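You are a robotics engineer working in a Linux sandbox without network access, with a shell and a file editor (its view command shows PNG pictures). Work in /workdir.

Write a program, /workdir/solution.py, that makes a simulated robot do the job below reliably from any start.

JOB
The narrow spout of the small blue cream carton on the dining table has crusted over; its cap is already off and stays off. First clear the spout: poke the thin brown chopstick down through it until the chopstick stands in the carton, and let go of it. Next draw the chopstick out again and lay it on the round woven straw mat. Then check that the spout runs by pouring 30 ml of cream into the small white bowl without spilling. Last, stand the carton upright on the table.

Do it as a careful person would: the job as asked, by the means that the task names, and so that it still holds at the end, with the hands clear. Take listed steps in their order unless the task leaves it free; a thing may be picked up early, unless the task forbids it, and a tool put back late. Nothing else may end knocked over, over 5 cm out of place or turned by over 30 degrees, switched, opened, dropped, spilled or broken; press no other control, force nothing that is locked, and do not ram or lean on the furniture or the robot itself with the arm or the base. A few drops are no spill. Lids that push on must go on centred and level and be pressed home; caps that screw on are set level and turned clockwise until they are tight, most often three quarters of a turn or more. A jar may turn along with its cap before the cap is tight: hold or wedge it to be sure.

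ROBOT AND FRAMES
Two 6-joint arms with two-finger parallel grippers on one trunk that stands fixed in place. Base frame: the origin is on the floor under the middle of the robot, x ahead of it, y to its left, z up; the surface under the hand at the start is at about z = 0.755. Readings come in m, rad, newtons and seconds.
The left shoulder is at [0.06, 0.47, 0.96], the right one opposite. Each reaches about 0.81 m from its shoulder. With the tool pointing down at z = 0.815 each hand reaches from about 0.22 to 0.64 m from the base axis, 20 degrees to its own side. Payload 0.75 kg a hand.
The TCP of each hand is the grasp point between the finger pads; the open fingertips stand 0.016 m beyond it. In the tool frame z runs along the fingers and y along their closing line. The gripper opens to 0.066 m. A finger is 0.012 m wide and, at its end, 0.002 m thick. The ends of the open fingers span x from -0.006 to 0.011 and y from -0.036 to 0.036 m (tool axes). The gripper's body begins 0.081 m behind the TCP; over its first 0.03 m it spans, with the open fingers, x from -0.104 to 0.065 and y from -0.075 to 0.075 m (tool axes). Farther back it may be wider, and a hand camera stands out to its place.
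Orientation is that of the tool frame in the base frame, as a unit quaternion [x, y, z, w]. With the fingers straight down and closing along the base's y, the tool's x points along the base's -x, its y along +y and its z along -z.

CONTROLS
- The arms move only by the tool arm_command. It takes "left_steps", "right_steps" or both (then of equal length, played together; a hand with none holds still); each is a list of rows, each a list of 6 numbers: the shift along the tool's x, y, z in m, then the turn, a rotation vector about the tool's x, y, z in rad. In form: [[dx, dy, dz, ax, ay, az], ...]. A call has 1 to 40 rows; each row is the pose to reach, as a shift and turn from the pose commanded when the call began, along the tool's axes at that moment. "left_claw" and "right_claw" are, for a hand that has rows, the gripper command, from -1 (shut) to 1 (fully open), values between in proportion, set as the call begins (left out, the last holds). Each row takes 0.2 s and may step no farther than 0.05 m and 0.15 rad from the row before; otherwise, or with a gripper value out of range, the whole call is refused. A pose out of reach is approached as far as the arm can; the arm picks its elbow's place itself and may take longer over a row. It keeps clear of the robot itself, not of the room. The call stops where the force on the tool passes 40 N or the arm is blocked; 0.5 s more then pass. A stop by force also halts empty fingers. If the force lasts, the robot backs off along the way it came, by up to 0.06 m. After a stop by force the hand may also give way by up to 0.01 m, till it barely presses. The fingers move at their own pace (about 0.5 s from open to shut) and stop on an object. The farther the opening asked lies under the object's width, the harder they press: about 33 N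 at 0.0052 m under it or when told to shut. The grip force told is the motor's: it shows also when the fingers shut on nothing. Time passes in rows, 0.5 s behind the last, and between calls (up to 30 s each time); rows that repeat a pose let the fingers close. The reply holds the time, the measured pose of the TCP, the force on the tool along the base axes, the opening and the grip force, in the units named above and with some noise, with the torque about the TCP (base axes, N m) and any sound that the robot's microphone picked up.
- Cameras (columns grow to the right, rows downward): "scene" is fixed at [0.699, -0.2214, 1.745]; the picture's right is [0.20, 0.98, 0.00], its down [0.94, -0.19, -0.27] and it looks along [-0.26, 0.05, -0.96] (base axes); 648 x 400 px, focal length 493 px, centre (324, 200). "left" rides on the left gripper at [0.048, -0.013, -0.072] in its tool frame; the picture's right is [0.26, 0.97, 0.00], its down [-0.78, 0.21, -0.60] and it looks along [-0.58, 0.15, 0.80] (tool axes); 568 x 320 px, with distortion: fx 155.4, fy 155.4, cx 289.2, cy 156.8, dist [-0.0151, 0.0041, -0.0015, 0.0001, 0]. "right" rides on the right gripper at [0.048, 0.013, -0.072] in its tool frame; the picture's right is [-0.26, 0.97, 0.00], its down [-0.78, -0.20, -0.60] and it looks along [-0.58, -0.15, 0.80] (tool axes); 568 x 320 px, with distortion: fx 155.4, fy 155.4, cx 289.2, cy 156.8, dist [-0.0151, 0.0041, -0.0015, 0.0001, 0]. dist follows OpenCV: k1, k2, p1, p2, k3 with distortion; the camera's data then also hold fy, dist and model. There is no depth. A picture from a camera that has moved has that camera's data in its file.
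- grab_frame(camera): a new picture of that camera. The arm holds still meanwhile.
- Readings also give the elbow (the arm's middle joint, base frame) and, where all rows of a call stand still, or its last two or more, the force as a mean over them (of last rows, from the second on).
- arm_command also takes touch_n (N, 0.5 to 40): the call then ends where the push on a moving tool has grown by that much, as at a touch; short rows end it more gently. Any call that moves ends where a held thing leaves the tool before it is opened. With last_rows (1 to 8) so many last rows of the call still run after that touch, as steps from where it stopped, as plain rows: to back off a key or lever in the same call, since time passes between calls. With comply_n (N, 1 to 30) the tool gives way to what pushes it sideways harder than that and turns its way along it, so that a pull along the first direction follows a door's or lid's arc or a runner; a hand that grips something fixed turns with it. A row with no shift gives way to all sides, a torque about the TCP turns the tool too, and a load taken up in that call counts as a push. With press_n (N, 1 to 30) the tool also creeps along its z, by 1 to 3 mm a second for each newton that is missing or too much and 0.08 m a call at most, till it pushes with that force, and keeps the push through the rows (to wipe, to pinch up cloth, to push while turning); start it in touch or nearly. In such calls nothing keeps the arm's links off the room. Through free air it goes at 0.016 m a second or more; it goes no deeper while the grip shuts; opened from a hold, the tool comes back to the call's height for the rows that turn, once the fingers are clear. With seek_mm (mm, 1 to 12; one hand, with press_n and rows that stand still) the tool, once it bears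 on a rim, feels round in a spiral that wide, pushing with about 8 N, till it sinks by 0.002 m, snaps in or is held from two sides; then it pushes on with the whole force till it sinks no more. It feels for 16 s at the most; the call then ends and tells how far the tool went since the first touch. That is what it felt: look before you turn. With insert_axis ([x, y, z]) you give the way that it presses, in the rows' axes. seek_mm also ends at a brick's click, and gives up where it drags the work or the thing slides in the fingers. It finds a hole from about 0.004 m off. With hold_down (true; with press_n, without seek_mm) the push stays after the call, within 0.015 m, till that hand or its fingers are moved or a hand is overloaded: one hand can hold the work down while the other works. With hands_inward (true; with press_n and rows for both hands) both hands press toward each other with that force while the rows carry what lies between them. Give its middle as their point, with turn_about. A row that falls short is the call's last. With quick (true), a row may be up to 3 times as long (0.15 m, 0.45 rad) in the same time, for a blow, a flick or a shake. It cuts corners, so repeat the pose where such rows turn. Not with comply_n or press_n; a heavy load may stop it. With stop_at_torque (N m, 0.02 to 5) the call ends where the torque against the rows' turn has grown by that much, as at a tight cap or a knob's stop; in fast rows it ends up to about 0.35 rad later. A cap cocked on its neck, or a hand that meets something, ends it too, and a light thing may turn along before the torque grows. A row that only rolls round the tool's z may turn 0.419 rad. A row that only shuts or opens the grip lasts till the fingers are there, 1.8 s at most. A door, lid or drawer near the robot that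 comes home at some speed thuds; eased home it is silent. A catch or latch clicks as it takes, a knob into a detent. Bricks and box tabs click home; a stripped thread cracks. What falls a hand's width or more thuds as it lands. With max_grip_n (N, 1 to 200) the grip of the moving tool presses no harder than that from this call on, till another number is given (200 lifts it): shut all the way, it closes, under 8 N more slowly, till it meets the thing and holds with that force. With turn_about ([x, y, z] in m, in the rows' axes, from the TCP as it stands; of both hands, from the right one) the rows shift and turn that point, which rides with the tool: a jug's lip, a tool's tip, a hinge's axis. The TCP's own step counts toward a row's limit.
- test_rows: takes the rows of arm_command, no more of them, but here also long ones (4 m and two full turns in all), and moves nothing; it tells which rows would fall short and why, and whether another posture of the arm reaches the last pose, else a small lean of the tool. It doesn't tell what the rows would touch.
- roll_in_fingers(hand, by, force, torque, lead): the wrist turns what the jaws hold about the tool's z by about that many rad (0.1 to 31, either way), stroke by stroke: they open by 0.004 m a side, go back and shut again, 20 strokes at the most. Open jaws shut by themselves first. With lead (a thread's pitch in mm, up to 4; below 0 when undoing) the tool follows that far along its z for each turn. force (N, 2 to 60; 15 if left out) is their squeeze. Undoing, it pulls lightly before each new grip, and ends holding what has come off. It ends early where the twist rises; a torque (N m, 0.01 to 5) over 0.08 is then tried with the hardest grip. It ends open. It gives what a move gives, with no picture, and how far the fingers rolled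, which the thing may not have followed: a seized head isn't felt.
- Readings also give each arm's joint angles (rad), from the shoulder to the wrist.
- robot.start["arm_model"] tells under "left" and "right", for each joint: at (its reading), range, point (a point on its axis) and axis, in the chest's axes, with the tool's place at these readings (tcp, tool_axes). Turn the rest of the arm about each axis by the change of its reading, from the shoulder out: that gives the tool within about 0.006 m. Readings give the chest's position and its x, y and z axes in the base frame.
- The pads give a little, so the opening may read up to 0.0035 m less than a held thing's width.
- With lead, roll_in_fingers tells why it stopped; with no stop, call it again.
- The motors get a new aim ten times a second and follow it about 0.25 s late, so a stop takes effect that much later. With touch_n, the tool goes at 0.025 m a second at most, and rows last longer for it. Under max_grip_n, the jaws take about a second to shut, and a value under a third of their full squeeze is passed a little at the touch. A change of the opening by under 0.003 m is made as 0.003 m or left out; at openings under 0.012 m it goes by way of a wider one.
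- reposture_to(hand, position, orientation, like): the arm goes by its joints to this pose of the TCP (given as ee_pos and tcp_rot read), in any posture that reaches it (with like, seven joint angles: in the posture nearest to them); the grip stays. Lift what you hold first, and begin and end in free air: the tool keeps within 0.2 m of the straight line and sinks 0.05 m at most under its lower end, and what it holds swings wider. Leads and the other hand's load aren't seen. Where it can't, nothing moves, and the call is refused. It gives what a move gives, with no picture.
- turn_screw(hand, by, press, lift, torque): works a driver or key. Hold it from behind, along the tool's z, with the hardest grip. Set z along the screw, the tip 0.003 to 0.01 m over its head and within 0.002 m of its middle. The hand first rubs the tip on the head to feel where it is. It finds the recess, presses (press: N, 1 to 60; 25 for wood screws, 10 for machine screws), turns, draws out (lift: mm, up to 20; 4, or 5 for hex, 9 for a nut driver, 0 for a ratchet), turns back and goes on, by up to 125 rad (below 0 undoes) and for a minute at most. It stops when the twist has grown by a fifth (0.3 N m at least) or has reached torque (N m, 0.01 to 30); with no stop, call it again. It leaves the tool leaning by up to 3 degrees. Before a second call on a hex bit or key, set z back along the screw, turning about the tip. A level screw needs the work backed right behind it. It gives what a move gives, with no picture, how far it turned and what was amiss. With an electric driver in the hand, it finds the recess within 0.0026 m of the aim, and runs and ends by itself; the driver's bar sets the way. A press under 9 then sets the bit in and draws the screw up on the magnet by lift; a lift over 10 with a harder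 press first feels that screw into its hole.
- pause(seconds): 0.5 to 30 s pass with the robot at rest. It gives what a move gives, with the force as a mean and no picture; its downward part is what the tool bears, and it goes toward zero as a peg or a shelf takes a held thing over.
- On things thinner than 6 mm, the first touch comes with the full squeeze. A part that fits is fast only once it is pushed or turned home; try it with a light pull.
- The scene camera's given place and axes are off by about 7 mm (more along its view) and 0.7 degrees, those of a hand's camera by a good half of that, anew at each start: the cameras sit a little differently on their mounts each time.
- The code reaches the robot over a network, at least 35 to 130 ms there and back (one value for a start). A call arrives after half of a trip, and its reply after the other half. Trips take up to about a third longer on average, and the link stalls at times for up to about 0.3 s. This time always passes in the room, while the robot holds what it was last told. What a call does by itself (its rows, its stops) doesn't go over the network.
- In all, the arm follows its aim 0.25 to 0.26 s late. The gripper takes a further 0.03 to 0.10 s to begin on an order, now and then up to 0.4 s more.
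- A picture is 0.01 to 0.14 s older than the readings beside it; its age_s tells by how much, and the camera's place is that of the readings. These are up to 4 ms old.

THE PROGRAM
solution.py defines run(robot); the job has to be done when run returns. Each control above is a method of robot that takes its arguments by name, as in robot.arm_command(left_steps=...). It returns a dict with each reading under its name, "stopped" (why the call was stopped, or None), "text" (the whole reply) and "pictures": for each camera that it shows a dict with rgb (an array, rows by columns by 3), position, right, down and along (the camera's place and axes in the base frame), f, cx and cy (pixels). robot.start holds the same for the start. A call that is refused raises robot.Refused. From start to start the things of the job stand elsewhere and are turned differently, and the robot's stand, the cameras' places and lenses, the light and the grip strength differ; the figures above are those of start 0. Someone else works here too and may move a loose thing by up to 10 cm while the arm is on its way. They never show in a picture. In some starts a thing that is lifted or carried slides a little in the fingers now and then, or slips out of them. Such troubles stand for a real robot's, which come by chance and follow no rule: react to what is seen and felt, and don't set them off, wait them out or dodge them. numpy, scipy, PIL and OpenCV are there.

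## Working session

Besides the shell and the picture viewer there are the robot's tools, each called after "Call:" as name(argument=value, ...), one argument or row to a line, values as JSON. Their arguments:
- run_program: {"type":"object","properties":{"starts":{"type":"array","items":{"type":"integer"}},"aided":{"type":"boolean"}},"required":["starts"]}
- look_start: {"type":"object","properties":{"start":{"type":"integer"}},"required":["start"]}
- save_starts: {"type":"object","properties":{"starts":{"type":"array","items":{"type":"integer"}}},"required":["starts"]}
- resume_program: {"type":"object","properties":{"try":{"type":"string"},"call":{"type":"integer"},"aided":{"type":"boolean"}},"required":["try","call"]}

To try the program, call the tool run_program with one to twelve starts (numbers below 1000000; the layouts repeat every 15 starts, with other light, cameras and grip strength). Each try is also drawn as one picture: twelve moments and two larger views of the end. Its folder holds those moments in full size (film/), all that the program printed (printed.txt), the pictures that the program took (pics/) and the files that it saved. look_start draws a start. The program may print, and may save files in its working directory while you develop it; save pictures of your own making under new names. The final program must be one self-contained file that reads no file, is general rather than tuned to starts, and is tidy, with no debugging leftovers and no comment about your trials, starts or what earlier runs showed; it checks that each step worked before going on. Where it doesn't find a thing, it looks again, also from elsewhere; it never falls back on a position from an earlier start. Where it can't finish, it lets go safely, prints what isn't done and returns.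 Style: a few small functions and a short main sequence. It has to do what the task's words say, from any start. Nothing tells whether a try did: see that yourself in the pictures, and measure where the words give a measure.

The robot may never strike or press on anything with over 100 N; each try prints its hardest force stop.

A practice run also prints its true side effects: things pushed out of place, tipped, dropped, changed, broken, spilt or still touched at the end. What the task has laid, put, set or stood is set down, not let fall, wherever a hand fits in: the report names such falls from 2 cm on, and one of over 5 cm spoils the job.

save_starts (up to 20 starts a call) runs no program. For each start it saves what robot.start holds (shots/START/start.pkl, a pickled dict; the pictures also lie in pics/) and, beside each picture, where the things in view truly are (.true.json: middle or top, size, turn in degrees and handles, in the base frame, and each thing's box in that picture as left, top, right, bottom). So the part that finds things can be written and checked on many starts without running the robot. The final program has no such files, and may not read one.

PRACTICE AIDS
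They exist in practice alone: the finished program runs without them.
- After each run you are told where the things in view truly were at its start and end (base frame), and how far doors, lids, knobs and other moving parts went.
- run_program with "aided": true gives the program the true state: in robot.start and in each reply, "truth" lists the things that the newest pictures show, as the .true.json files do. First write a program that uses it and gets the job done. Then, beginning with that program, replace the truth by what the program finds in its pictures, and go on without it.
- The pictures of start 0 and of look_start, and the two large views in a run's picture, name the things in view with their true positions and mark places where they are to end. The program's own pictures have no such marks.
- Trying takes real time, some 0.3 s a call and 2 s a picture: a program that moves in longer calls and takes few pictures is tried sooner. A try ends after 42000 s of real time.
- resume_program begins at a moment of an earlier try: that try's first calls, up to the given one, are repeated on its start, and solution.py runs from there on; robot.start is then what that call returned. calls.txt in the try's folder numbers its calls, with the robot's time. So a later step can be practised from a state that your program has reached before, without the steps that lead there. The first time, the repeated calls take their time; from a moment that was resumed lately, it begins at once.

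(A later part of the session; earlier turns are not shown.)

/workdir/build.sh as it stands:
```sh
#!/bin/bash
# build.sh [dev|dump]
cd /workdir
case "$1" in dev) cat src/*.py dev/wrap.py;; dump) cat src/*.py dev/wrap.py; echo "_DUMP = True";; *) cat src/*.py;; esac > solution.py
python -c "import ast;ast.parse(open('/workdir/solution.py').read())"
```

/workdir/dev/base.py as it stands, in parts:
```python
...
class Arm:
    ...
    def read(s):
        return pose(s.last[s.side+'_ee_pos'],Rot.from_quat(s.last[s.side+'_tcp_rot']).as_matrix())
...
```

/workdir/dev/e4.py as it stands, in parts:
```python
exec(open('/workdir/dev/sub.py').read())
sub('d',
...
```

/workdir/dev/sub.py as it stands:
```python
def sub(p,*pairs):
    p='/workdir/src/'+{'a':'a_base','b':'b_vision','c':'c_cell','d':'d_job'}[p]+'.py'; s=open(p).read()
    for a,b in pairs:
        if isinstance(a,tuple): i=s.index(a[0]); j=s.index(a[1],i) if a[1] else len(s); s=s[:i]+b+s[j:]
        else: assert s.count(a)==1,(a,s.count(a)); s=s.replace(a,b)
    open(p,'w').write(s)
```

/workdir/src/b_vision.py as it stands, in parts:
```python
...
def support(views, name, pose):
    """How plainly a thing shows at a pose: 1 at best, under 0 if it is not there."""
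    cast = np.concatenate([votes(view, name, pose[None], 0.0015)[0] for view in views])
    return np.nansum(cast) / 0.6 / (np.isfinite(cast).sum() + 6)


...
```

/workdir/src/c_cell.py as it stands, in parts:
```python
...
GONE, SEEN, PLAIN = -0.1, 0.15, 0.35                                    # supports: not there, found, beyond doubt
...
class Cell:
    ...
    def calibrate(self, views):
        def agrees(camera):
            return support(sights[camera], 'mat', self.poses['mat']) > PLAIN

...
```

```bash
cd /workdir; cat src/d_job.py
```

```text
# ------------------------------------------------------------------------------- taking and leaving

def table_spots(cell):
    """Spots before the right arm that lie as far ahead as some part of the mat, and so on the table."""
    return grid(cell.poses['mat'][0, 3] + np.arange(-0.1, 0.07, 0.04), np.arange(-0.5, 0, 0.04), [TABLE])


def approach(cell, plans, look, touch):
    """Go to where the best plan begins and look from there, until the plan suits what is seen."""
    arm = cell.right
    plan = cell.choose(arm, plans(), touch)
    for _ in range(5):
        cell.travel(arm, plan.q)
        look()
        plan = cell.choose(arm, plans(), touch)
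        if np.abs(plan.q - arm.q).max() < 0.25:
            cell.way_out = plan.path[0]
            return plan.path
    raise Failure('things keep changing their places')


def take(cell, name, plans, opening, newtons):
    """Grip a thing and carry it clear. A plan leads from afar to near it, to the grip and on."""
    arm = cell.right
    arm.grip(opening)
    afar, near, grip, *onward = approach(cell, plans, lambda: cell.find(name), (name, 'table'))
    arm.reach(afar, near)
    cell.confirm(name)
    arm.reach(grip, pace=0.6)
    arm.grip(0, newtons)
    if arm.opening < LEAST_WIDTH[name]:
        raise Failure(f'the fingers missed the {name}')
    hold = inv(grip) @ cell.poses[name]
    cell.grasp_view, = cell.look('right')
    cell.load, cell.hold = name, hold @ turn(X, pi * (hold[:3, 2] @ hold[:3, 3] > 0))
    cell.origin = arm.tool() @ cell.hold
    cell.way_out = onward[-1]
    arm.follow(*onward, pace=0.7)
    cell.way_out = None


def leave(cell, path, opening):
    """Lower the held thing to its place, let go and back away. A path leads from afar there and away."""
    arm, (afar, place, *away) = cell.right, path
    arm.reach(afar, move(0.008 * Z) @ place, pace=0.7)
    arm.follow(place, pace=0.2)
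    cell.feel()
    cell.load, cell.way_out = None, away[0]
    arm.grip(opening)
    arm.follow(*away, pace=0.7)
    cell.way_out = None


# ---------------------------------------------------------------------------------------- chopstick
# Its pose has z toward the gripped end; slant is its long part's angle from the fingers, away from the camera.
LEAST_SLANT = radians(38)


def level_grip(heading, slant):
    """The turn of the tool in which a chopstick held at a slant lies level, pointing along a heading."""
    return aim(heading, abs(slant), pi * (slant < 0))


def threaded(cell, stick, way, out):
    """A chopstick turned to lie along a way through the spout, its tip that far out of it."""
    pose = swing(stick[:3, 2], way) @ stick
    pose[:3, 3] = cell.poses['carton'][:3, 3] + SPOUT * Z + (out + STICK_HALF) * way / norm(way)
    return pose


def off_spout(cell):
    """How far the chopstick's axis passes from the middle of the spout."""
    return norm((inv(cell.poses['stick']) @ cell.poses['carton'] @ [0, 0, SPOUT, 1])[:2])


def stands(cell):
    stick = cell.poses['stick']
    return stick[2, 2] > 0.9 and off_spout(cell) < 0.012 and stick[2, 3] < TABLE + SPOUT


def lying_grips(cell, slants):
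    """Plans to pick up the lying chopstick near one end, at the first slant that will do."""
    for end, (rank, slant), along in product((0, pi), enumerate(radians(slants)), (0.085, 0.065, 0.045)):
        stick = cell.poses['stick'] @ turn(X, end)
        point = stick[:3, 3] + along * stick[:3, 2]
        point[2] = TABLE + STICK_RADIUS + MAT_TOP * (cell.from_mat(point) < MAT_RADIUS)
        depth = 0.016 - (STICK_RADIUS - 0.006 * abs(np.cos(slant))) / abs(np.sin(slant))
        grip = move(point) @ level_grip(bearing(-stick[:3, 2]), slant) @ move(-depth * Z)
        yield Plan(0.15 * rank + 5 * (0.085 - along), move(np.outer([0.13, 0.025, 0, 0.023], Z)) @ grip)


def inward_plans(cell):
    """Plans to carry the held chopstick away from the table's edge, low over the table, and to raise it there."""
    here, depth = cell.right.tool(), cell.poses['stick'][0, 3]
    yield Plan(2, [move(0.13 * Z) @ here])
    for shift in grid(np.arange(0, 0.13, 0.02), np.arange(-0.12, 0.13, 0.04), [0]):
        yield Plan(6 * max(0, 0.54 - depth - shift[0]) + norm(shift), move([0.2 * shift, shift, shift + 0.11 * Z]) @ here)


def pick_stick(cell, slants):
    cell.park(cell.left)
    cell.find('stick', lookouts=2)
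    take(cell, 'stick', lambda: lying_grips(cell, slants), 0.034, 200)
    cell.right.follow(*cell.choose(cell.right, inward_plans(cell), ('table', 'cap'), [cell.right.flip]).path, pace=0.7)


def standing_grips(cell):
    """Plans to take the standing chopstick by its top and draw it out, leaning it toward the shoulder."""
    stick = cell.poses['stick']
    outward = bearing(stick[:3, 3] - cell.right.shoulder)
    leaning = aim(outward, radians(-105))[:3, 2]
    drawn = [threaded(cell, stick, stick[:3, 2] + share * (leaning - stick[:3, 2]), out)
             for share, out in ((0.3, -0.08), (0.65, -0.03), (1, 0.03))]
    for pitch, aside in product((50, 40, 30), range(-60, 61, 10)):
        grip = (move(stick[:3, 3] + 0.09 * stick[:3, 2]) @ swing(Z, stick[:3, 2])
                @ aim(outward + radians(aside), radians(pitch), pi) @ move(-0.007 * Z))
        yield Plan((50 - pitch) / 60 + abs(aside) / 300, [grip @ move(-0.07 * Z), grip @ move(-0.03 * Z), grip,
                                                         *drawn @ inv(stick) @ grip])


def poke_plans(cell):
    """Plans to lower the held chopstick through the spout to the carton's floor and back away, best
    from the right, which leaves room for the left hand."""
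    for spin in np.arange(0, 2 * pi, pi / 12):
        afar, place = (threaded(cell, turn(Z, spin), Z, out) @ inv(cell.hold)
                       for out in (0.05, CARTON_FLOOR + 0.002 - SPOUT))
        yield Plan(abs(bearing(place[:3, 2]) - 1.4) / 4, [afar, place, place @ move(-0.06 * Z)])


def lay_plans(cell, spots, cost):
    """Plans to lay the held chopstick level on one of the spots; cost rates where its ends come to lie.
    One that has sagged too far for that lands on its tip and turns back in the fingers."""
    held = np.arctan2(cell.hold[0, 2], -cell.hold[2, 2])
    slant = held if abs(held) > LEAST_SLANT else LEAST_SLANT
    hold, height = turn(Y, held - slant) @ cell.hold, 0.1 + 0.2 * np.sin(slant - held)
    for spot, heading in product(spots, np.arange(0, 2 * pi, pi / 18)):
        tool = level_grip(heading, slant)
        stick, fingers = tool @ hold, carried(tool, FINGER_BALLS)
        place = move(spot - [*stick[:2, 3], (fingers[:, 2] - fingers[:, 3]).min() - 0.001]) @ tool
        away = place @ move(-0.03 * Z)
        yield Plan(cost(spot + np.outer([-STICK_HALF, STICK_HALF], stick[:3, 2])),
                   [move(height * Z) @ place, place, away, move(0.08 * Z) @ away])


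def table_plans(cell):
    front = cell.poses['mat'][0, 3] - 0.11
    return lay_plans(cell, table_spots(cell)[::2], lambda ends: 20 * max(0, front - ends[:, 0].min()))


def mat_plans(cell):
    def cost(ends):
        return 2 * cell.from_mat(ends.mean(0)) + 20 * max(0, *(cell.from_mat(end) - 0.13 for end in ends))

    middle = cell.poses['mat'][:3, 3] + MAT_TOP * Z
    inward = aim(bearing(cell.right.shoulder - middle), 0)[:3, 2]
    return lay_plans(cell, middle + np.outer([0, 0.01, 0.02, 0.03, 0.05, 0.07, 0.1], inward), cost)


def spout_posts(cell, heading):
    """Plans for the left hand's camera to look down at the spout along about a heading."""
    spout = move(cell.poses['carton'][:3, 3] + SPOUT * Z)
    for aside, dip, distance, swivel in product(range(-40, 41, 10), (34, 26), (0.21, 0.26, 0.32, 0.4), (0, -30, 30)):
        way = radians(heading + aside)
        eye = (spout @ aim(way, radians(dip)) @ move(-distance * Z))[:3, 3]
        yield Plan(abs(aside) / 80 + (34 - dip) / 50 + 2 * (distance - 0.21) + abs(swivel) / 400,
                   [move(eye) @ aim(way + radians(swivel), radians(dip + 5)) @ move(-HAND_CAMERA)])


def watch_spout(cell):
    """Measure the held chopstick against the spout's hole, from two sides with the left hand's camera."""
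    views = []
    for heading in (-25, -95):
        cell.travel(cell.left, cell.choose(cell.left, spout_posts(cell, heading)).q)
        views += cell.look('left')
    if cell.locate('carton', views + cell.look('scene')) < SEEN:
        cell.find('carton')
        return
    seen, spout = cell.settle('spout', views, cell.poses['carton'], np.repeat([0.003, 0], 3))
    if seen > SEEN:
        cell.poses['carton'][:2, 3] = spout[:2, 3]
    if cell.track_stick(views, ends=True) < SEEN:
        raise Failure('the chopstick does not show in the hand')


def thread_stick(cell):
    """Line the held chopstick up over the spout and push its tip in; gives the tip's height over the table."""
    arm = cell.right
    for share in (1, 0.6, 0.6, 0.6, 0.6):                               # small moves tend to overshoot
        step = gap(arm.tool(), threaded(cell, cell.poses['stick'], Z, 0.012) @ inv(cell.hold))
        arm.reach(arm.tool() @ twist(share * step), pace=0.6)
        watch_spout(cell)
        if not 0.0025 < off_spout(cell) < 0.015:
            break
    if off_spout(cell) > 0.0035:
        raise Failure('the chopstick misses the spout')
    arm.follow(move(-0.034 * Z) @ arm.tool(), pace=0.4)
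    watch_spout(cell)
    return cell.poses['stick'][2, 3] - STICK_HALF - TABLE


def poke_spout(cell):
    """stand the chopstick in the carton"""
    if not cell.load:
        cell.find('stick')
        if stands(cell):
            return
        pick_stick(cell, (-90, -70, 90, 65, -50))
    approach(cell, lambda: poke_plans(cell), lambda: watch_spout(cell), ('carton',))
    height = thread_stick(cell)
    if height > SPOUT - 0.011 or off_spout(cell) > 0.012:
        raise Failure('the chopstick does not go into the spout')
    place = move((CARTON_FLOOR + 0.002 - height) * Z) @ cell.right.tool()
    leave(cell, [cell.right.tool(), place, place @ move(-0.06 * Z)], FULL_OPENING)
    cell.robot.pause(seconds=1)
    cell.find('stick')
    if not stands(cell):
        raise Failure('the chopstick does not stand in the carton')


def lay_stick(cell):
    """draw the chopstick out and lay it on the mat"""
    def look():
        cell.find('mat')
        cell.track_stick(cell.look('scene', 'left'))

    if not cell.load:
        cell.find('stick')
        if stands(cell):
            take(cell, 'stick', lambda: standing_grips(cell), 0.05, 200)
        else:
            pick_stick(cell, (45, 65, -90))
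        cell.track_stick(cell.look('scene', 'left'))
    cell.park(cell.left)
    leave(cell, approach(cell, lambda: mat_plans(cell), look, ('table',)), 0.03)
    cell.park(cell.right)
    cell.find('stick')
    if cell.poses['stick'][2, 3] > TABLE + 0.02 or cell.from_mat(cell.poses['stick'][:3, 3]) > 0.11:
        raise Failure('the chopstick does not lie on the mat')


# ------------------------------------------------------------------------------------------- carton

# The cream in the bowl: ml, and the height and radius of its surface.
POOL = np.array([[1, 0.008, 0.016], [4.5, 0.012, 0.021], [12.7, 0.0165, 0.027], [23.6, 0.0205, 0.031],
                 [30.5, 0.0226, 0.0327], [39, 0.025, 0.0344], [51, 0.0284, 0.0356], [80, 0.035, 0.0372]])
DRY_TILT, LAST_TILT, TILT_STEP = radians(66), radians(102), radians(1.5)
ML_PER_RAD = 550


def roll_for(tool, hold, tilt):
    """The roll of the hand that gives the held carton a tilt."""
    rolls = np.linspace(0.9, -0.9, 91)
    return np.interp(tilt, np.arccos((tool @ turn(Z, rolls) @ hold)[:, 2, 2]), rolls)


def pour_paths(cell, hold):
    """Ways to pour, each with its cost: the tool with the carton upright beside the bowl, then with the
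    spout over the bowl at the least and the greatest tilt. The hand's camera looks into the bowl."""
    bowl = cell.poses['bowl'][:3, 3]
    for aside, swerve in product(range(-40, 61, 10), (0, -25, 25)):
        heading = bearing(bowl - cell.right.shoulder) + radians(aside)
        upright, way = turn(Z, heading - bearing(inv(hold)[:3, 2])), aim(heading + radians(70), 0)[:3, 2]
        beside = move(bowl - 0.105 * way + 0.05 * Z) @ turn(Z, radians(swerve)) @ upright @ inv(hold)
        level = move(bowl + 0.094 * Z) @ turn(np.cross(Z, way), radians(88)) @ upright @ move(-SPOUT * Z) @ inv(hold)
        tipped = level @ turn(Z, roll_for(level, hold, [DRY_TILT, LAST_TILT]))
        yield abs(aside) / 400 + abs(swerve) / 300, [beside, *tipped]


def carton_grips(cell):
    """Plans to take the carton by two sides near its top, such that the hand can go on to pour."""
    carton = cell.poses['carton']
    for face, pitch in product(range(4), (15, 28, 40)):
        grip = carton @ turn(Z, face * pi / 2) @ move(0.1 * Z) @ aim(0, radians(pitch), pi)
        near = grip @ move(-0.06 * Z)
        for cost, later in pour_paths(cell, inv(grip) @ carton):
            yield Plan(cost + (pitch - 15) / 100, [move(0.05 * Z) @ near, near, grip, move(0.05 * Z) @ grip], later)


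def carry_to_bowl(cell):
    """Carry the carton to where it stands upright beside the bowl; gives the pose in which to begin."""
    arm = cell.right
    for _ in range(4):
        cell.find('bowl')
        cell.track_carton()
        here, plans = arm.tool(), []
        for cost, (beside, *later) in pour_paths(cell, cell.hold):
            plans.append(Plan(cost, [here, beside], later))
            plans.append(Plan(cost + 0.2, [here, move(0.03 * Z) @ here, move(0.03 * Z) @ beside, beside], later))
        plan = cell.choose(arm, plans, ('table',), [arm.flip])
        there = norm(gap(here, plan.path[-1])[:3]) < 0.02
        arm.follow(*plan.path[-1 if there else 1:], pace=0.7)
        if there:
            return plan.later[0]
    raise Failure('the bowl keeps changing its place')


def gauge(cell, wait):
    """The ml of cream that the hand's camera sees in the bowl, by the size of its bright surface."""
    view, = cell.look('right', wait=wait)
    seen, bowl = cell.settle('bowl', [view], cell.poses['bowl'], np.array([0.01, 0.01, 0.002, 0, 0, 0]))
    cell.poses['bowl'] = move(TABLE * Z - bowl[2, 3] * Z) @ bowl
    if seen < SEEN or norm((bowl - cell.poses['carton'] @ move(SPOUT * Z))[:2, 3]) > 0.025:
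        raise Failure('the bowl is not under the spout')
    volumes, spokes = np.arange(2, 80, 0.25), ring(1, 0, 72)[:, 0]
    heights, radii = (np.interp(volumes, POOL[:, 0], column)[:, None, None] for column in POOL.T[1:])
    image = view.tinted('bowl', (0.33, 0.33, 0.33))
    inside, outside = (sample(image, view.project(bowl[:3, 3] + heights * Z + (radii + step) * spokes, view.eye()))
                       for step in (-0.0006, 0.0006))
    edge = np.nansum(np.clip(inside - outside, -8, 8), 1) / (np.isfinite(inside - outside).sum(1) + 10)
    edge = gaussian_filter1d(edge, 3)
    return volumes[edge.argmax()] if edge.max() > 2.5 else 0


def tip(cell, tilt, seconds):
    """Tilt the carton by the wrist alone and let some time pass; gives the ml then seen in the bowl."""
    arm = cell.right
    ahead = roll_for(arm.tool(), cell.hold, tilt)
    if ahead < -0.07:                                                   # take up the joint's play short of the aim
        arm.roll(arm.q[5] + ahead + 0.03)
    arm.roll(arm.q[5] + roll_for(arm.tool(), cell.hold, tilt))
    return gauge(cell, seconds)


def pour_cream(cell):
    """pour 30 ml of cream into the bowl"""
    arm = cell.right
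    if not cell.load:
        cell.park(cell.left)
        for name in ('carton', 'bowl'):
            cell.find(name)
        take(cell, 'carton', lambda: carton_grips(cell), FULL_OPENING, 14)
    begin = carry_to_bowl(cell)
    cell.way_out = arm.tool()
    arm.reach(begin)
    cell.tilt = max(cell.tilt, DRY_TILT)
    while tip(cell, cell.tilt, 1.5) < 4 and cell.tilt < LAST_TILT:
        cell.tilt += TILT_STEP
    poured = 0
    while cell.tilt < LAST_TILT:
        for _ in range(3):
            flowing = tip(cell, cell.tilt, 1)
            if flowing > 0.6 * WANTED_ML:                               # a pool that is still filling looks small
                break
        poured = max(poured, tip(cell, cell.tilt - radians(7), 3), flowing - 3)
        if poured > WANTED_ML - 2.7:
            tip(cell, DRY_TILT, 1)
            arm.follow(cell.way_out)
            cell.way_out = None
            return
        cell.tilt += min((WANTED_ML - poured) / ML_PER_RAD, TILT_STEP)
    raise Failure('too little cream comes out of the spout')


def set_down_plans(cell):
    """Plans to stand the held carton where it came from, or else on another free spot."""
    here = cell.right.tool()
    for spot in [cell.origin[:3, 3], *table_spots(cell)]:
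        place = move(spot - cell.origin[:3, 3] - 0.001 * Z) @ cell.origin @ inv(cell.hold)
        away = place @ move(-0.06 * Z)
        if cell.from_mat(spot) > MAT_RADIUS + 0.03 or np.allclose(spot, cell.origin[:3, 3]):
            for rise in (0, 0.03):
                over = [move(rise * Z) @ here, move((0.05 + rise) * Z) @ place]
                yield Plan(norm(spot - cell.origin[:3, 3]) + 5 * rise, [here, *over, place, away, move(0.05 * Z) @ away])


def stand_carton(cell):
    """stand the carton upright on the table"""
    arm = cell.right
    if cell.load:
        for _ in range(2):
            cell.track_carton()
            _, *over, place, near, afar = cell.choose(arm, set_down_plans(cell), ('table',), [arm.flip]).path
            arm.follow(*over, pace=0.7)
        cell.way_out = over[-1]
        leave(cell, [over[-1], place, near, afar], FULL_OPENING)
    cell.find('carton')
    cell.park(arm)


# ------------------------------------------------------------------------------------------ the job

def recover(cell):
    """After a failure, take the right hand out of any tight spot and, if it is empty, out of the cameras' way."""
    arm = cell.right
    with suppress(Failure):
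        cell.look(wait=1)
    if not cell.load:
        arm.grip(max(arm.opening, 0.034))
    way_out, cell.way_out = cell.way_out, None
    if way_out is not None:
        arm.follow(way_out, pace=0.7)
    for idle in [cell.left] if cell.load else [cell.left, arm]:
        with suppress(Failure):
            cell.park(idle)


def let_go(cell):
    """Put down whatever is still held and take both hands away."""
    recover(cell)
    if cell.load == 'carton':
        stand_carton(cell)
    elif cell.load:
        leave(cell, approach(cell, lambda: table_plans(cell), cell.feel, ('table',)), 0.03)
    for arm in cell.arms.values():
        cell.park(arm)


def attempt(cell, step):
    """Carry out a step, beginning anew after a failure, and now and then with empty hands.
    Gives the last failure, or None once the step is done."""
    trouble = None
    for failures in range(9):
        try:
            if failures in (3, 6):
                let_go(cell)
            elif failures:
                recover(cell)
            step(cell)
            return None
        except (Failure, cell.robot.Refused) as failure:
            trouble = failure
    return trouble


def find_things(cell):
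    """find the things on the table"""
    cell.survey()


def run(robot):
    cell = Cell(robot)
    steps = [find_things, poke_spout, lay_stick, pour_cream, stand_carton]
    for done, step in enumerate(steps):
        trouble = attempt(cell, step)
        if trouble:
            attempt(cell, let_go)
            print(f'Gave up: {trouble}. Not done:', '; '.join(step.__doc__ for step in steps[done:]))
            return
```

```bash
cd /workdir; python - <<'E'
exec(open('dev/sub.py').read())
sub('c', ("return support(sights[camera], 'mat', self.poses['mat']) > PLAIN", "return support(sights[camera], 'mat', self.poses['mat']) > (SEEN if camera == 'scene' else PLAIN)"))
E
grep -n "def agrees" -A1 src/c_cell.py; rm -rf dev/src025; cp -r src dev/src025; ./build.sh dev; cat dev/wrap.py
```

```text
90:        def agrees(camera):
91-            return support(sights[camera], 'mat', self.poses['mat']) > (SEEN if camera == 'scene' else PLAIN)


# ---- dev wrapper
import pickle as _pk, traceback as _tb, time as _tm
np.set_printoptions(precision=4, suppress=True, linewidth=170)
_run = run
_CASES, _OUT, _CELL, _DUMP = [], [], [], False
def _say(*a, loud=False):
    _OUT.append(' '.join(map(str, a)))
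    if loud: print(_OUT[-1][:150])
class _Rec:
    def __init__(s, robot):
        s._r = robot; s.start = robot.start; s.Refused = robot.Refused; s.log = []; s.truth = {}
        for t in robot.start.get('truth') or []: s.truth[t['name']] = t
    def __getattr__(s, name):
        def call(**kw):
            try: r = getattr(s._r, name)(**kw)
            except s._r.Refused as e:
                s.log.append((name, kw, None)); _say(len(s.log), 'REFUSED', name, e, loud=True); raise
            s.log.append((name, kw, r))
            if r.get('stopped'): _say(len(s.log), 'STOPPED', r['stopped'], loud=True)
            for t in r.get('truth') or []: s.truth[t['name']] = t
            return r
        return call
def run(robot):
    rec = _Rec(robot)
    try:
        _run(rec)
        if _DUMP and _OUT and 'stand_carton DONE' in _OUT[-1]: _dump(_CELL[0])
    except Exception: _tb.print_exc(); _say(_tb.format_exc())
    _say('cpu', _tm.process_time(), 'calls', len(rec.log))
    _pk.dump((rec.start, rec.log, _CASES), open('log.pkl', 'wb')); open('verbose.txt', 'w').write('\n'.join(_OUT) + '\n')
_init = View.__init__
def _vinit(s, cell, camera): _init(s, cell, camera); s.call = len(cell.robot.log)
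View.__init__ = _vinit
def _case(c, kind, name, views):
    _CASES.append(dict(kind=kind, name=name, call=len(c.robot.log), views=[(v.call, v.camera, v.postures) for v in views], poses=dict(c.poses), load=c.load, hold=c.hold,
                       errors={k: e.copy() for k, e in c.errors.items()}, truth=dict(c.robot.truth)))
_STEPS = ('poke_spout', 'lay_stick', 'pour_cream', 'stand_carton', 'find_things', 'let_go')
def _spy(cls, name, fmt, pre=None):
    f = getattr(cls, name) if isinstance(cls, type) else cls[name]
    def g(*a, **k):
        if pre: pre(*a)
        try: r = f(*a, **k)
        except Failure as e:
            if name in _STEPS: _say(len(a[0].robot.log), 'FAILURE', name, e, loud=True)
            raise
        t = fmt(r, *a)
        if t: _say(len(a[0].robot.log), name, t)
        return r
    g.__doc__ = f.__doc__
    if isinstance(cls, type): setattr(cls, name, g)
    else: cls[name] = g
_NM = {'mat': 'woven place mat', 'bowl': 'ramekin', 'carton': 'heavy cream carton', 'stick': 'chopstick', 'cap': 'lid', 'spout': 'heavy cream carton'}
def _tr(c, n, p):
    t = c.robot.truth.get(_NM[n])
    if not t: return ''
    mid = p[:3, 3] + p[:3, 2] * {'mat': .002, 'bowl': .021, 'carton': .0665, 'stick': 0, 'cap': .0055, 'spout': .0665}[n]
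    return 'err %s tilt %s' % (((mid - t['centre']) * 1e3).round(0), t.get('tilt'))
_spy(Cell, 'locate', lambda r, *a: None, lambda c, n, v, *a: _case(c, 'locate', n, v))
_spy(Cell, 'track_stick', lambda r, c, *a: 'seen %.2f hold %s %s %s' % (r, c.hold[:3, 3], c.hold[:3, 2], _tr(c, 'stick', c.poses['stick'])), lambda c, v, *a: _case(c, 'track', c.load, v))
_spy(Cell, 'track_carton', lambda r, c: 'hold %s %s %s' % (c.hold[:3, 3], c.hold[:3, 2], _tr(c, 'carton', c.poses['carton'])))
_spy(Cell, 'calibrate', lambda r, c, v: ' '.join('%s %.2f %s' % (k, support([w for w in v if w.camera == k], 'mat', c.poses['mat']), np.degrees(e[:6]).round(1) if k != 'scene' else '') for k, e in c.errors.items()))
_spy(Cell, 'settle', lambda r, c, n, v, *a: None if (n != 'stick' and len(v) == 1 and r[0] > .35) else '%s %.2f %s z %s %s' % (n, r[0], r[1][:3, 3], r[1][:3, 2].round(2), _tr(c, n, r[1])))
_spy(Cell, 'choose', lambda r, c, arm, *a: '%s cost %.2f q %s' % (arm.side, r.cost, r.q.round(2)))
def _rel(c):
    t = c.robot.truth
    return np.round(1e3 * (np.subtract(t['chopstick']['centre'], t[_NM['carton']]['centre']) - [0, 0, .0665 + .11])) if t else ''
_spy(globals(), 'watch_spout', lambda r, c: 'miss %.4f est %s true %s hold %s %s' % (off_spout(c), np.round(1e3 * (c.poses['stick'][:3, 3] - c.poses['carton'][:3, 3] - [0, 0, .243]), 1), _rel(c), c.hold[:3, 3], c.hold[:3, 2]))
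_spy(globals(), 'thread_stick', lambda r, c: 'in %.4f miss %.4f true %s' % (r - SPOUT, off_spout(c), _rel(c)))
_spy(globals(), 'take', lambda r, c, n, *a: '%s width %.4f' % (n, c.right.opening))
_spy(globals(), 'tip', lambda r, c, t, s: 'to %.1f is %.1f ml %.1f t %.0f' % (np.degrees(t), np.degrees(np.arccos(c.poses['carton'][2, 2])), r, c.right.reading['t']))
for _n in _STEPS: _spy(globals(), _n, lambda r, c: 'DONE t %.0f' % c.right.reading['t'])

_spy(globals(), 'find_things', lambda r, c: _CELL.append(c))
def _dump(cell):
    arm, b = cell.right, cell.poses['bowl'][:3, 3]
    def plans():
        for aside, side, pitch, roll in product(range(-30, 31, 10), (1, -1), (80, 65, 50), (0, pi)):
            h = bearing(b - arm.shoulder) + radians(aside)
            grip = move(b + side * .041 * aim(h + pi / 2, 0)[:3, 2] + .040 * Z) @ aim(h, radians(pitch), roll)
            up = move(.13 * Z) @ grip; p = move(up[:3, 3])
            yield Plan(abs(aside) / 100 + (80 - pitch) / 100, [move(.08 * Z) @ grip, grip, up], [p @ aim(h, radians(pitch), roll) @ turn(Z, 0)])
    arm.grip(.02); pl = cell.choose(arm, plans(), ('bowl',)); cell.travel(arm, pl.q); arm.reach(*pl.path[:2]); arm.grip(0); arm.follow(pl.path[2], pace=.6)
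    _say('bowl grip', arm.opening)
    q = arm.ordered.copy(); q[1:3] = .1, 1.5; best = None
    def down(q): return -(arm.links(q)[2] @ inv(pl.path[1]))[2, 2]
    g = np.tile(q, (1, 1)).repeat(13 * 13 * 7, 0); g[:, 3:] = grid(np.linspace(-3, 3, 13), np.linspace(-1.5, 1.5, 7), np.linspace(-3, 3, 13))
    g = [x for x in g if down(x) > .75 and abs(x[4]) > .2 and arm.links(x)[2][2, 3] > .9]
    goal = min(g, key=lambda x: np.abs(x - arm.q).sum() + 3 * (arm.links(x)[2][2, 3] - .9))
    arm.play(arm.sweep(arm.ordered, goal)); cell.robot.pause(seconds=8); _say('dumped', down(goal), arm.opening)
```

Call:
run_program(
  starts=[50,55,48,45,62,63,70,76,57,58,59,60],
  aided=true,
)

```text
start 50: the program ran to its end; ended at 520 s after 362 calls; force stops 0; side effects: none; picture: runs/026_start50/film.png
truly, at the start (base frame, m): chopstick middle [0.426, -0.356, 0.758], turned 101.0 degrees; cream carton top [0.626, -0.139, 0.759], turned -83.0 degrees; woven place mat middle [0.543, 0.159, 0.757], turned -114.0 degrees; heavy cream carton middle [0.626, -0.139, 0.821], turned -83.0 degrees; ramekin middle [0.574, -0.245, 0.776], turned 178.0 degrees; dining table top [0.55, -0.15, 0.755], turned 90.0 degrees; lid middle [0.5, -0.42, 0.76], turned 90.0 degrees
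truly, at the end (base frame, m): chopstick middle [0.544, 0.153, 0.762], turned -50.0 degrees; cream carton top [0.628, -0.138, 0.759], turned -84.0 degrees; woven place mat middle [0.543, 0.159, 0.757], turned -114.0 degrees; heavy cream carton middle [0.628, -0.138, 0.821], turned -84.0 degrees; ramekin middle [0.574, -0.245, 0.776], turned 178.0 degrees; dining table top [0.55, -0.15, 0.755], turned 90.0 degrees; lid middle [0.5, -0.42, 0.76], turned 90.0 degrees

start 55: the program ran to its end; ended at 568 s after 394 calls; force stops 0; side effects: none; picture: runs/026_start55/film.png
truly, at the start (base frame, m): chopstick middle [0.341, -0.356, 0.758], turned 23.0 degrees; cream carton top [0.467, -0.223, 0.759], turned -180.0 degrees; woven place mat middle [0.554, 0.073, 0.757], turned 137.0 degrees; heavy cream carton middle [0.467, -0.223, 0.821], turned -180.0 degrees; ramekin middle [0.518, -0.368, 0.776], turned 123.0 degrees; dining table top [0.5, -0.2, 0.755], turned 90.0 degrees; lid middle [0.45, -0.47, 0.76], turned 90.0 degrees
truly, at the end (base frame, m): chopstick middle [0.554, 0.074, 0.762], turned 120.0 degrees; cream carton top [0.467, -0.223, 0.759], turned 179.0 degrees; woven place mat middle [0.554, 0.073, 0.757], turned 137.0 degrees; heavy cream carton middle [0.467, -0.223, 0.821], turned 179.0 degrees; ramekin middle [0.518, -0.368, 0.776], turned 123.0 degrees; dining table top [0.5, -0.2, 0.755], turned 90.0 degrees; lid middle [0.45, -0.47, 0.76], turned 90.0 degrees
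181 FAILURE lay_stick the stick has been moved
203 FAILURE lay_stick the stick has been moved
223 FAILURE lay_stick the stick has been moved

start 48: the program ran to its end; ended at 555 s after 391 calls; force stops 0; side effects: none; picture: runs/026_start48/film.png
truly, at the start (base frame, m): chopstick middle [0.426, -0.323, 0.758], turned 158.0 degrees; cream carton top [0.405, -0.111, 0.759], turned -177.0 degrees; woven place mat middle [0.524, 0.1, 0.757], turned 72.0 degrees; heavy cream carton middle [0.405, -0.111, 0.821], turned -177.0 degrees; ramekin middle [0.612, -0.315, 0.776], turned -8.0 degrees; dining table top [0.55, -0.15, 0.755], turned 90.0 degrees; lid middle [0.5, -0.42, 0.76], turned 90.0 degrees
truly, at the end (base frame, m): chopstick middle [0.524, 0.1, 0.762], turned -70.0 degrees; cream carton top [0.405, -0.111, 0.759], turned -177.0 degrees; woven place mat middle [0.524, 0.1, 0.757], turned 72.0 degrees; heavy cream carton middle [0.405, -0.111, 0.821], turned -177.0 degrees; ramekin middle [0.612, -0.315, 0.776], turned -8.0 degrees; dining table top [0.55, -0.15, 0.755], turned 90.0 degrees; lid middle [0.5, -0.42, 0.76], turned 90.0 degrees
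118 FAILURE poke_spout the stick has been moved

start 45: the program ran to its end; ended at 514 s after 348 calls; force stops 0; side effects: none; picture: runs/026_start45/film.png
truly, at the start (base frame, m): chopstick middle [0.433, -0.293, 0.758], turned 137.0 degrees; cream carton top [0.531, -0.181, 0.759], turned 91.0 degrees; woven place mat middle [0.505, 0.043, 0.757], turned -36.0 degrees; heavy cream carton middle [0.531, -0.181, 0.821], turned 91.0 degrees; ramekin middle [0.636, -0.379, 0.776], turned -65.0 degrees; dining table top [0.6, -0.15, 0.755], turned 90.0 degrees; lid middle [0.55, -0.42, 0.76], turned 90.0 degrees
truly, at the end (base frame, m): chopstick middle [0.506, 0.045, 0.762], turned 120.0 degrees; cream carton top [0.53, -0.181, 0.759], turned 91.0 degrees; woven place mat middle [0.505, 0.043, 0.757], turned -36.0 degrees; heavy cream carton middle [0.53, -0.181, 0.821], turned 91.0 degrees; ramekin middle [0.636, -0.379, 0.776], turned -65.0 degrees; dining table top [0.6, -0.15, 0.755], turned 90.0 degrees; lid middle [0.55, -0.42, 0.76], turned 90.0 degrees

start 62: the program ran to its end; ended at 495 s after 345 calls; force stops 0; side effects: none; picture: runs/026_start62/film.png
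truly, at the start (base frame, m): chopstick middle [0.436, -0.341, 0.758], turned 167.0 degrees; cream carton top [0.377, -0.183, 0.759], turned -92.0 degrees; woven place mat middle [0.55, 0.165, 0.757], turned 7.0 degrees; heavy cream carton middle [0.377, -0.183, 0.821], turned -92.0 degrees; ramekin middle [0.611, -0.295, 0.776], turned -111.0 degrees; lid middle [0.5, -0.42, 0.76], turned 90.0 degrees
truly, at the end (base frame, m): chopstick middle [0.552, 0.162, 0.762], turned 150.0 degrees; cream carton top [0.377, -0.183, 0.759], turned -91.0 degrees; woven place mat middle [0.55, 0.164, 0.757], turned 7.0 degrees; heavy cream carton middle [0.377, -0.183, 0.821], turned -91.0 degrees; ramekin middle [0.611, -0.295, 0.776], turned -111.0 degrees; dining table top [0.55, -0.15, 0.755], turned 90.0 degrees; lid middle [0.5, -0.42, 0.76], turned 90.0 degrees

start 63: the program ran to its end; ended at 508 s after 338 calls; force stops 0; side effects: none; picture: runs/026_start63/film.png
truly, at the start (base frame, m): chopstick middle [0.426, -0.323, 0.758], turned 158.0 degrees; cream carton top [0.405, -0.111, 0.759], turned -177.0 degrees; woven place mat middle [0.524, 0.1, 0.757], turned 72.0 degrees; heavy cream carton middle [0.405, -0.111, 0.821], turned -177.0 degrees; ramekin middle [0.612, -0.315, 0.776], turned -8.0 degrees; dining table top [0.55, -0.15, 0.755], turned 90.0 degrees; lid middle [0.5, -0.42, 0.76], turned 90.0 degrees
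truly, at the end (base frame, m): chopstick middle [0.521, 0.101, 0.762], turned -71.0 degrees; cream carton top [0.405, -0.11, 0.759], turned -177.0 degrees; woven place mat middle [0.524, 0.1, 0.757], turned 72.0 degrees; heavy cream carton middle [0.405, -0.11, 0.821], turned -177.0 degrees; ramekin middle [0.612, -0.315, 0.776], turned -8.0 degrees; dining table top [0.55, -0.15, 0.755], turned 90.0 degrees; lid middle [0.5, -0.42, 0.76], turned 90.0 degrees

start 70: the program ran to its end; ended at 484 s after 351 calls; force stops 0; side effects: none; picture: runs/026_start70/film.png
truly, at the start (base frame, m): chopstick middle [0.341, -0.356, 0.758], turned 23.0 degrees; cream carton top [0.467, -0.223, 0.759], turned -180.0 degrees; woven place mat middle [0.554, 0.073, 0.757], turned 137.0 degrees; heavy cream carton middle [0.467, -0.223, 0.821], turned -180.0 degrees; ramekin middle [0.518, -0.368, 0.776], turned 123.0 degrees; dining table top [0.5, -0.2, 0.755], turned 90.0 degrees; lid middle [0.45, -0.47, 0.76], turned 90.0 degrees
truly, at the end (base frame, m): chopstick middle [0.56, 0.073, 0.762], turned 119.0 degrees; cream carton top [0.466, -0.222, 0.759], turned 180.0 degrees; woven place mat middle [0.554, 0.073, 0.757], turned 137.0 degrees; heavy cream carton middle [0.466, -0.222, 0.821], turned 180.0 degrees; ramekin middle [0.518, -0.368, 0.776], turned 123.0 degrees; dining table top [0.5, -0.2, 0.755], turned 90.0 degrees; lid middle [0.45, -0.47, 0.76], turned 90.0 degrees

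start 76: the program ran to its end; ended at 499 s after 355 calls; force stops 0; side effects: none; picture: runs/026_start76/film.png
truly, at the start (base frame, m): chopstick middle [0.423, -0.239, 0.758], turned -177.0 degrees; cream carton top [0.63, -0.089, 0.759], turned 40.0 degrees; woven place mat middle [0.55, 0.135, 0.757], turned 144.0 degrees; heavy cream carton middle [0.63, -0.089, 0.821], turned 40.0 degrees; ramekin middle [0.631, -0.24, 0.776], turned -36.0 degrees; dining table top [0.55, -0.15, 0.755], turned 90.0 degrees; lid middle [0.5, -0.42, 0.76], turned 90.0 degrees
truly, at the end (base frame, m): chopstick middle [0.551, 0.132, 0.762], turned -30.0 degrees; cream carton top [0.493, -0.219, 0.759], turned 39.0 degrees; woven place mat middle [0.55, 0.134, 0.757], turned 144.0 degrees; heavy cream carton middle [0.493, -0.219, 0.821], turned 39.0 degrees; ramekin middle [0.631, -0.24, 0.776], turned -36.0 degrees; dining table top [0.55, -0.15, 0.755], turned 90.0 degrees; lid middle [0.5, -0.42, 0.76], turned 90.0 degrees

start 57: the program ran to its end; ended at 544 s after 440 calls; force stops 0; side effects: heavy cream carton was let fall 3 cm into its place; picture: runs/026_start57/film.png
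truly, at the start (base frame, m): chopstick middle [0.425, -0.194, 0.758], turned 163.0 degrees; woven place mat middle [0.552, 0.176, 0.757], turned -56.0 degrees; heavy cream carton middle [0.545, -0.242, 0.821], turned 90.0 degrees; ramekin middle [0.686, -0.206, 0.776], turned -77.0 degrees; dining table top [0.6, -0.1, 0.755], turned 90.0 degrees; lid middle [0.55, -0.37, 0.76], turned 90.0 degrees
truly, at the end (base frame, m): chopstick middle [0.544, 0.163, 0.762], turned -50.0 degrees; cream carton top [0.823, -0.266, 0.759], turned 82.0 degrees; woven place mat middle [0.552, 0.176, 0.757], turned -56.0 degrees; heavy cream carton middle [0.823, -0.266, 0.821], turned 82.0 degrees; ramekin middle [0.686, -0.206, 0.776], turned -77.0 degrees; dining table top [0.6, -0.1, 0.755], turned 90.0 degrees; lid middle [0.55, -0.37, 0.76], turned 90.0 degrees
256 STOPPED stopped in row 9 (right hand): the held thing left the tool; the commanded pose is now the measured one
256 FAILURE pour_cream the right arm did not arrive: stopped in row 9 (right hand): the held thing left the tool; the commanded pose is now the measur
353 STOPPED stopped in row 2 (right hand): the held thing left the tool; the commanded pose is now the measured one
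353 FAILURE pour_cream the right arm did not arrive: stopped in row 2 (right hand): the held thing left the tool; the commanded pose is now the measur
372 FAILURE pour_cream the right arm has no room for its next move
383 FAILURE pour_cream the right arm has no room for its next move
394 FAILURE pour_cream the right arm has no room for its next move
405 FAILURE pour_cream the right arm has no room for its next move
416 FAILURE pour_cream the right arm has no room for its next move
427 FAILURE pour_cream the right arm has no room for its next move
438 FAILURE pour_cream the right arm has no room for its next move
Gave up: the right arm has no room for its next move. Not done: pour 30 ml of cream into the bowl; stand the carton upright on the table

start 58: the program ran to its end; ended at 508 s after 372 calls; force stops 0; side effects: none; picture: runs/026_start58/film.png
truly, at the start (base frame, m): chopstick middle [0.462, -0.327, 0.758], turned -25.0 degrees; woven place mat middle [0.583, 0.206, 0.757], turned -170.0 degrees; heavy cream carton middle [0.596, -0.093, 0.821], turned -2.0 degrees; ramekin middle [0.709, -0.209, 0.776], turned -122.0 degrees; dining table top [0.65, -0.15, 0.755], turned 90.0 degrees; lid middle [0.6, -0.42, 0.76], turned 90.0 degrees
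truly, at the end (base frame, m): chopstick middle [0.567, 0.179, 0.762], turned 140.0 degrees; cream carton top [0.595, -0.096, 0.759], turned -3.0 degrees; woven place mat middle [0.583, 0.206, 0.757], turned -170.0 degrees; heavy cream carton middle [0.595, -0.096, 0.821], turned -3.0 degrees; ramekin middle [0.709, -0.209, 0.776], turned -121.0 degrees; dining table top [0.65, -0.15, 0.755], turned 90.0 degrees; lid middle [0.6, -0.42, 0.76], turned 90.0 degrees

start 59: the program ran to its end; ended at 512 s after 372 calls; force stops 0; side effects: none; picture: runs/026_start59/film.png
truly, at the start (base frame, m): chopstick middle [0.48, -0.311, 0.758], turned -178.0 degrees; cream carton top [0.548, -0.175, 0.759], turned 97.0 degrees; woven place mat middle [0.63, 0.089, 0.757], turned 63.0 degrees; heavy cream carton middle [0.548, -0.175, 0.821], turned 97.0 degrees; ramekin middle [0.647, -0.193, 0.776], turned -70.0 degrees; dining table top [0.6, -0.15, 0.755], turned 90.0 degrees; lid middle [0.55, -0.42, 0.76], turned 90.0 degrees
truly, at the end (base frame, m): chopstick middle [0.613, 0.075, 0.762], turned 120.0 degrees; cream carton top [0.532, -0.178, 0.759], turned 97.0 degrees; woven place mat middle [0.63, 0.089, 0.757], turned 63.0 degrees; heavy cream carton middle [0.532, -0.178, 0.821], turned 97.0 degrees; ramekin middle [0.647, -0.193, 0.776], turned -70.0 degrees; dining table top [0.6, -0.15, 0.755], turned 90.0 degrees; lid middle [0.55, -0.42, 0.76], turned 90.0 degrees

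start 60: the program ran to its end; ended at 512 s after 346 calls; force stops 0; side effects: none; picture: runs/026_start60/film.png
truly, at the start (base frame, m): chopstick middle [0.433, -0.293, 0.758], turned 137.0 degrees; woven place mat middle [0.505, 0.043, 0.757], turned -36.0 degrees; heavy cream carton middle [0.531, -0.181, 0.821], turned 91.0 degrees; ramekin middle [0.636, -0.379, 0.776], turned -65.0 degrees; dining table top [0.6, -0.15, 0.755], turned 90.0 degrees; lid middle [0.55, -0.42, 0.76], turned 90.0 degrees
truly, at the end (base frame, m): chopstick middle [0.505, 0.042, 0.762], turned 120.0 degrees; cream carton top [0.531, -0.18, 0.759], turned 91.0 degrees; woven place mat middle [0.505, 0.043, 0.757], turned -36.0 degrees; heavy cream carton middle [0.531, -0.18, 0.821], turned 91.0 degrees; ramekin middle [0.636, -0.379, 0.776], turned -65.0 degrees; dining table top [0.6, -0.15, 0.755], turned 90.0 degrees; lid middle [0.55, -0.42, 0.76], turned 90.0 degrees
```

```bash
cd /workdir; awk '$1>=225' runs/026_start57/verbose.txt | cut -c1-190 | head -120
```

```text
227 settle carton 0.68 [ 0.5453 -0.2457  0.755 ] z [0. 0. 1.] err [ 0. -4.  0.] tilt 0
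227 settle carton 0.68 [ 0.5453 -0.2457  0.755 ] z [0. 0. 1.] err [ 0. -4.  1.] tilt 0
227 choose right cost 0.11 q [ 0.75  0.35  2.21 -2.08  0.93 -0.54]
234 settle carton 0.51 [ 0.5455 -0.2456  0.755 ] z [0. 0. 1.] err [ 1. -4.  0.] tilt 0
234 settle carton 0.50 [ 0.5453 -0.2455  0.755 ] z [0. 0. 1.] err [ 0. -4.  1.] tilt 0
241 take carton width 0.0530
245 settle bowl 0.88 [ 0.6862 -0.21    0.755 ] z [0. 0. 1.] err [ 0. -4. -0.] tilt 0
245 settle bowl 0.88 [ 0.6862 -0.2101  0.755 ] z [0. 0. 1.] err [ 0. -4.  0.] tilt 0
247 track_carton hold [-0.1055 -0.      0.0197] [ 0.9989  0.     -0.0478] err [ 5. -6. 16.] tilt 1
247 choose right cost 0.08 q [ 0.64  0.48  2.05 -2.17  0.85 -0.54]
252 settle bowl 0.89 [ 0.6863 -0.2103  0.755 ] z [0. 0. 1.] err [ 0. -4. -0.] tilt 0
252 settle bowl 0.89 [ 0.6863 -0.2104  0.755 ] z [0. 0. 1.] err [ 0. -4.  0.] tilt 0
254 track_carton hold [-0.0913 -0.      0.0523] [ 0.9331  0.     -0.3596] err [14. -7. 25.] tilt 13
254 choose right cost 0.11 q [ 0.36  0.73  1.66 -2.52  0.85 -0.41]
256 STOPPED stopped in row 9 (right hand): the held thing left the tool; the commanded pose is now the measured one
256 FAILURE pour_cream the right arm did not arrive: stopped in row 9 (right hand): the held thing left the tool; the commanded pose is now the measured one
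265 settle carton 0.10 [ 0.7273 -0.3155  0.82  ] z [-0.31  0.01  0.95] err [ 0. 23. 62.] tilt 0
265 settle carton 0.61 [ 0.7054 -0.3427  0.755 ] z [0. 0. 1.] err [-1. -5.  1.] tilt 0
269 settle carton 0.61 [ 0.7054 -0.3428  0.755 ] z [0. 0. 1.] err [-1. -5.  1.] tilt 0
269 settle carton 0.61 [ 0.7054 -0.3427  0.755 ] z [0. 0. 1.] err [-1. -5.  1.] tilt 0
274 settle bowl 0.90 [ 0.6863 -0.2105  0.755 ] z [0. 0. 1.] err [ 0. -4. -0.] tilt 0
274 settle bowl 0.90 [ 0.6863 -0.2105  0.755 ] z [0. 0. 1.] err [ 0. -4.  0.] tilt 0
275 choose right cost 0.18 q [-0.12  0.67  1.57  1.87  0.86  0.86]
280 settle carton 0.71 [ 0.7056 -0.3434  0.755 ] z [0. 0. 1.] err [-0. -5.  1.] tilt 0
280 settle carton 0.71 [ 0.7056 -0.3434  0.755 ] z [0. 0. 1.] err [-0. -5.  1.] tilt 0
280 choose right cost 0.18 q [-0.11  0.66  1.58  1.88  0.86  0.85]
287 settle carton 0.58 [ 0.7059 -0.3428  0.755 ] z [0. 0. 1.] err [-0. -5.  1.] tilt 0
287 settle carton 0.58 [ 0.7059 -0.3428  0.755 ] z [0. 0. 1.] err [-0. -5.  1.] tilt 0
293 take carton width 0.0537
297 settle bowl 0.88 [ 0.6863 -0.2101  0.755 ] z [0. 0. 1.] err [ 0. -4. -0.] tilt 0
297 settle bowl 0.88 [ 0.6863 -0.2101  0.755 ] z [0. 0. 1.] err [ 0. -4.  0.] tilt 0
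299 track_carton hold [-0.0965  0.      0.0282] [ 0.9606  0.     -0.2781] err [ 0. -4.  1.] tilt 1
299 choose right cost 0.18 q [-0.03  0.81  1.36  1.87  0.77  0.94]
304 settle bowl 0.88 [ 0.6861 -0.2099  0.755 ] z [0. 0. 1.] err [ 0. -4. -0.] tilt 0
304 settle bowl 0.88 [ 0.6862 -0.21    0.755 ] z [0. 0. 1.] err [ 0. -4.  0.] tilt 0
306 track_carton hold [-0.0955  0.      0.0282] [ 0.9606  0.     -0.2781] err [ 2. -5.  0.] tilt 0
306 choose right cost 0.18 q [0.1  0.93 1.07 1.84 0.52 1.12]
313 tip to 66.0 is 65.8 ml 0.0 t 431
316 tip to 67.5 is 67.5 ml 0.0 t 435
319 tip to 69.0 is 69.1 ml 0.0 t 438
322 tip to 70.5 is 70.4 ml 0.0 t 441
325 tip to 72.0 is 72.2 ml 0.0 t 444
328 tip to 73.5 is 73.6 ml 0.0 t 447
331 tip to 75.0 is 74.7 ml 0.0 t 450
334 tip to 76.5 is 77.0 ml 0.0 t 453
337 tip to 78.0 is 77.8 ml 0.0 t 456
340 tip to 79.5 is 79.5 ml 0.0 t 460
343 tip to 81.0 is 81.1 ml 0.0 t 463
346 tip to 82.5 is 82.4 ml 0.0 t 466
349 tip to 84.0 is 84.0 ml 0.0 t 469
352 tip to 85.5 is 85.7 ml 0.0 t 472
353 STOPPED stopped in row 2 (right hand): the held thing left the tool; the commanded pose is now the measured one
353 FAILURE pour_cream the right arm did not arrive: stopped in row 2 (right hand): the held thing left the tool; the commanded pose is now the measured one
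362 settle carton -0.38 [ 0.7775 -0.3037  0.8548] z [-0.66  0.74  0.08] err [-90.  12.  39.] tilt 0
362 settle carton 0.47 [ 0.8232 -0.2708  0.755 ] z [0. 0. 1.] err [ 0. -5.  1.] tilt 0
366 settle carton 0.50 [ 0.823 -0.271  0.755] z [0. 0. 1.] err [ 0. -5.  0.] tilt 0
366 settle carton 0.50 [ 0.823  -0.2708  0.755 ] z [0. 0. 1.] err [ 0. -5.  1.] tilt 0
371 settle bowl 0.91 [ 0.6861 -0.2102  0.755 ] z [0. 0. 1.] err [ 0. -4. -0.] tilt 0
371 settle bowl 0.91 [ 0.6861 -0.2102  0.755 ] z [0. 0. 1.] err [ 0. -4.  0.] tilt 0
372 FAILURE pour_cream the right arm has no room for its next move
374 let_go DONE t 503
378 settle carton 0.43 [ 0.8231 -0.2707  0.755 ] z [0. 0. 1.] err [ 0. -5.  0.] tilt 0
378 settle carton 0.43 [ 0.8231 -0.2708  0.755 ] z [0. 0. 1.] err [ 0. -5.  1.] tilt 0
382 settle bowl 0.91 [ 0.6861 -0.2103  0.755 ] z [0. 0. 1.] err [ 0. -4. -0.] tilt 0
382 settle bowl 0.91 [ 0.6861 -0.2104  0.755 ] z [0. 0. 1.] err [ 0. -4.  0.] tilt 0
383 FAILURE pour_cream the right arm has no room for its next move
389 settle carton 0.42 [ 0.8232 -0.2706  0.755 ] z [0. 0. 1.] err [ 0. -5.  0.] tilt 0
389 settle carton 0.42 [ 0.8228 -0.2708  0.755 ] z [0. 0. 1.] err [-0. -5.  1.] tilt 0
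393 settle bowl 0.91 [ 0.6861 -0.2102  0.755 ] z [0. 0. 1.] err [ 0. -4. -0.] tilt 0
393 settle bowl 0.91 [ 0.6861 -0.2102  0.755 ] z [0. 0. 1.] err [ 0. -4.  0.] tilt 0
394 FAILURE pour_cream the right arm has no room for its next move
400 settle carton 0.44 [ 0.8231 -0.2705  0.755 ] z [0. 0. 1.] err [ 0. -4.  0.] tilt 0
400 settle carton 0.44 [ 0.823  -0.2705  0.755 ] z [0. 0. 1.] err [ 0. -5.  1.] tilt 0
404 settle bowl 0.91 [ 0.6861 -0.2102  0.755 ] z [0. 0. 1.] err [ 0. -4. -0.] tilt 0
404 settle bowl 0.91 [ 0.6861 -0.2102  0.755 ] z [0. 0. 1.] err [ 0. -4.  0.] tilt 0
405 FAILURE pour_cream the right arm has no room for its next move
407 let_go DONE t 524
411 settle carton 0.45 [ 0.8231 -0.2705  0.755 ] z [0. 0. 1.] err [ 0. -5.  0.] tilt 0
411 settle carton 0.46 [ 0.8232 -0.2705  0.755 ] z [0. 0. 1.] err [ 0. -5.  1.] tilt 0
415 settle bowl 0.91 [ 0.6861 -0.2103  0.755 ] z [0. 0. 1.] err [ 0. -4. -0.] tilt 0
415 settle bowl 0.91 [ 0.6861 -0.2103  0.755 ] z [0. 0. 1.] err [ 0. -4.  0.] tilt 0
416 FAILURE pour_cream the right arm has no room for its next move
422 settle carton 0.44 [ 0.8231 -0.2708  0.755 ] z [0. 0. 1.] err [ 0. -5.  0.] tilt 0
422 settle carton 0.45 [ 0.8232 -0.2708  0.755 ] z [0. 0. 1.] err [ 0. -5.  1.] tilt 0
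426 settle bowl 0.91 [ 0.6861 -0.2102  0.755 ] z [0. 0. 1.] err [ 0. -4. -0.] tilt 0
426 settle bowl 0.91 [ 0.6861 -0.2102  0.755 ] z [0. 0. 1.] err [ 0. -4.  0.] tilt 0
427 FAILURE pour_cream the right arm has no room for its next move
433 settle carton 0.45 [ 0.823  -0.2706  0.755 ] z [0. 0. 1.] err [ 0. -5.  0.] tilt 0
433 settle carton 0.45 [ 0.823  -0.2706  0.755 ] z [0. 0. 1.] err [ 0. -5.  1.] tilt 0
437 settle bowl 0.91 [ 0.686  -0.2103  0.755 ] z [0. 0. 1.] err [ 0. -4. -0.] tilt 0
437 settle bowl 0.91 [ 0.686  -0.2103  0.755 ] z [0. 0. 1.] err [ 0. -4.  0.] tilt 0
438 FAILURE pour_cream the right arm has no room for its next move
440 let_go DONE t 544
cpu 69.634290345 calls 440
```

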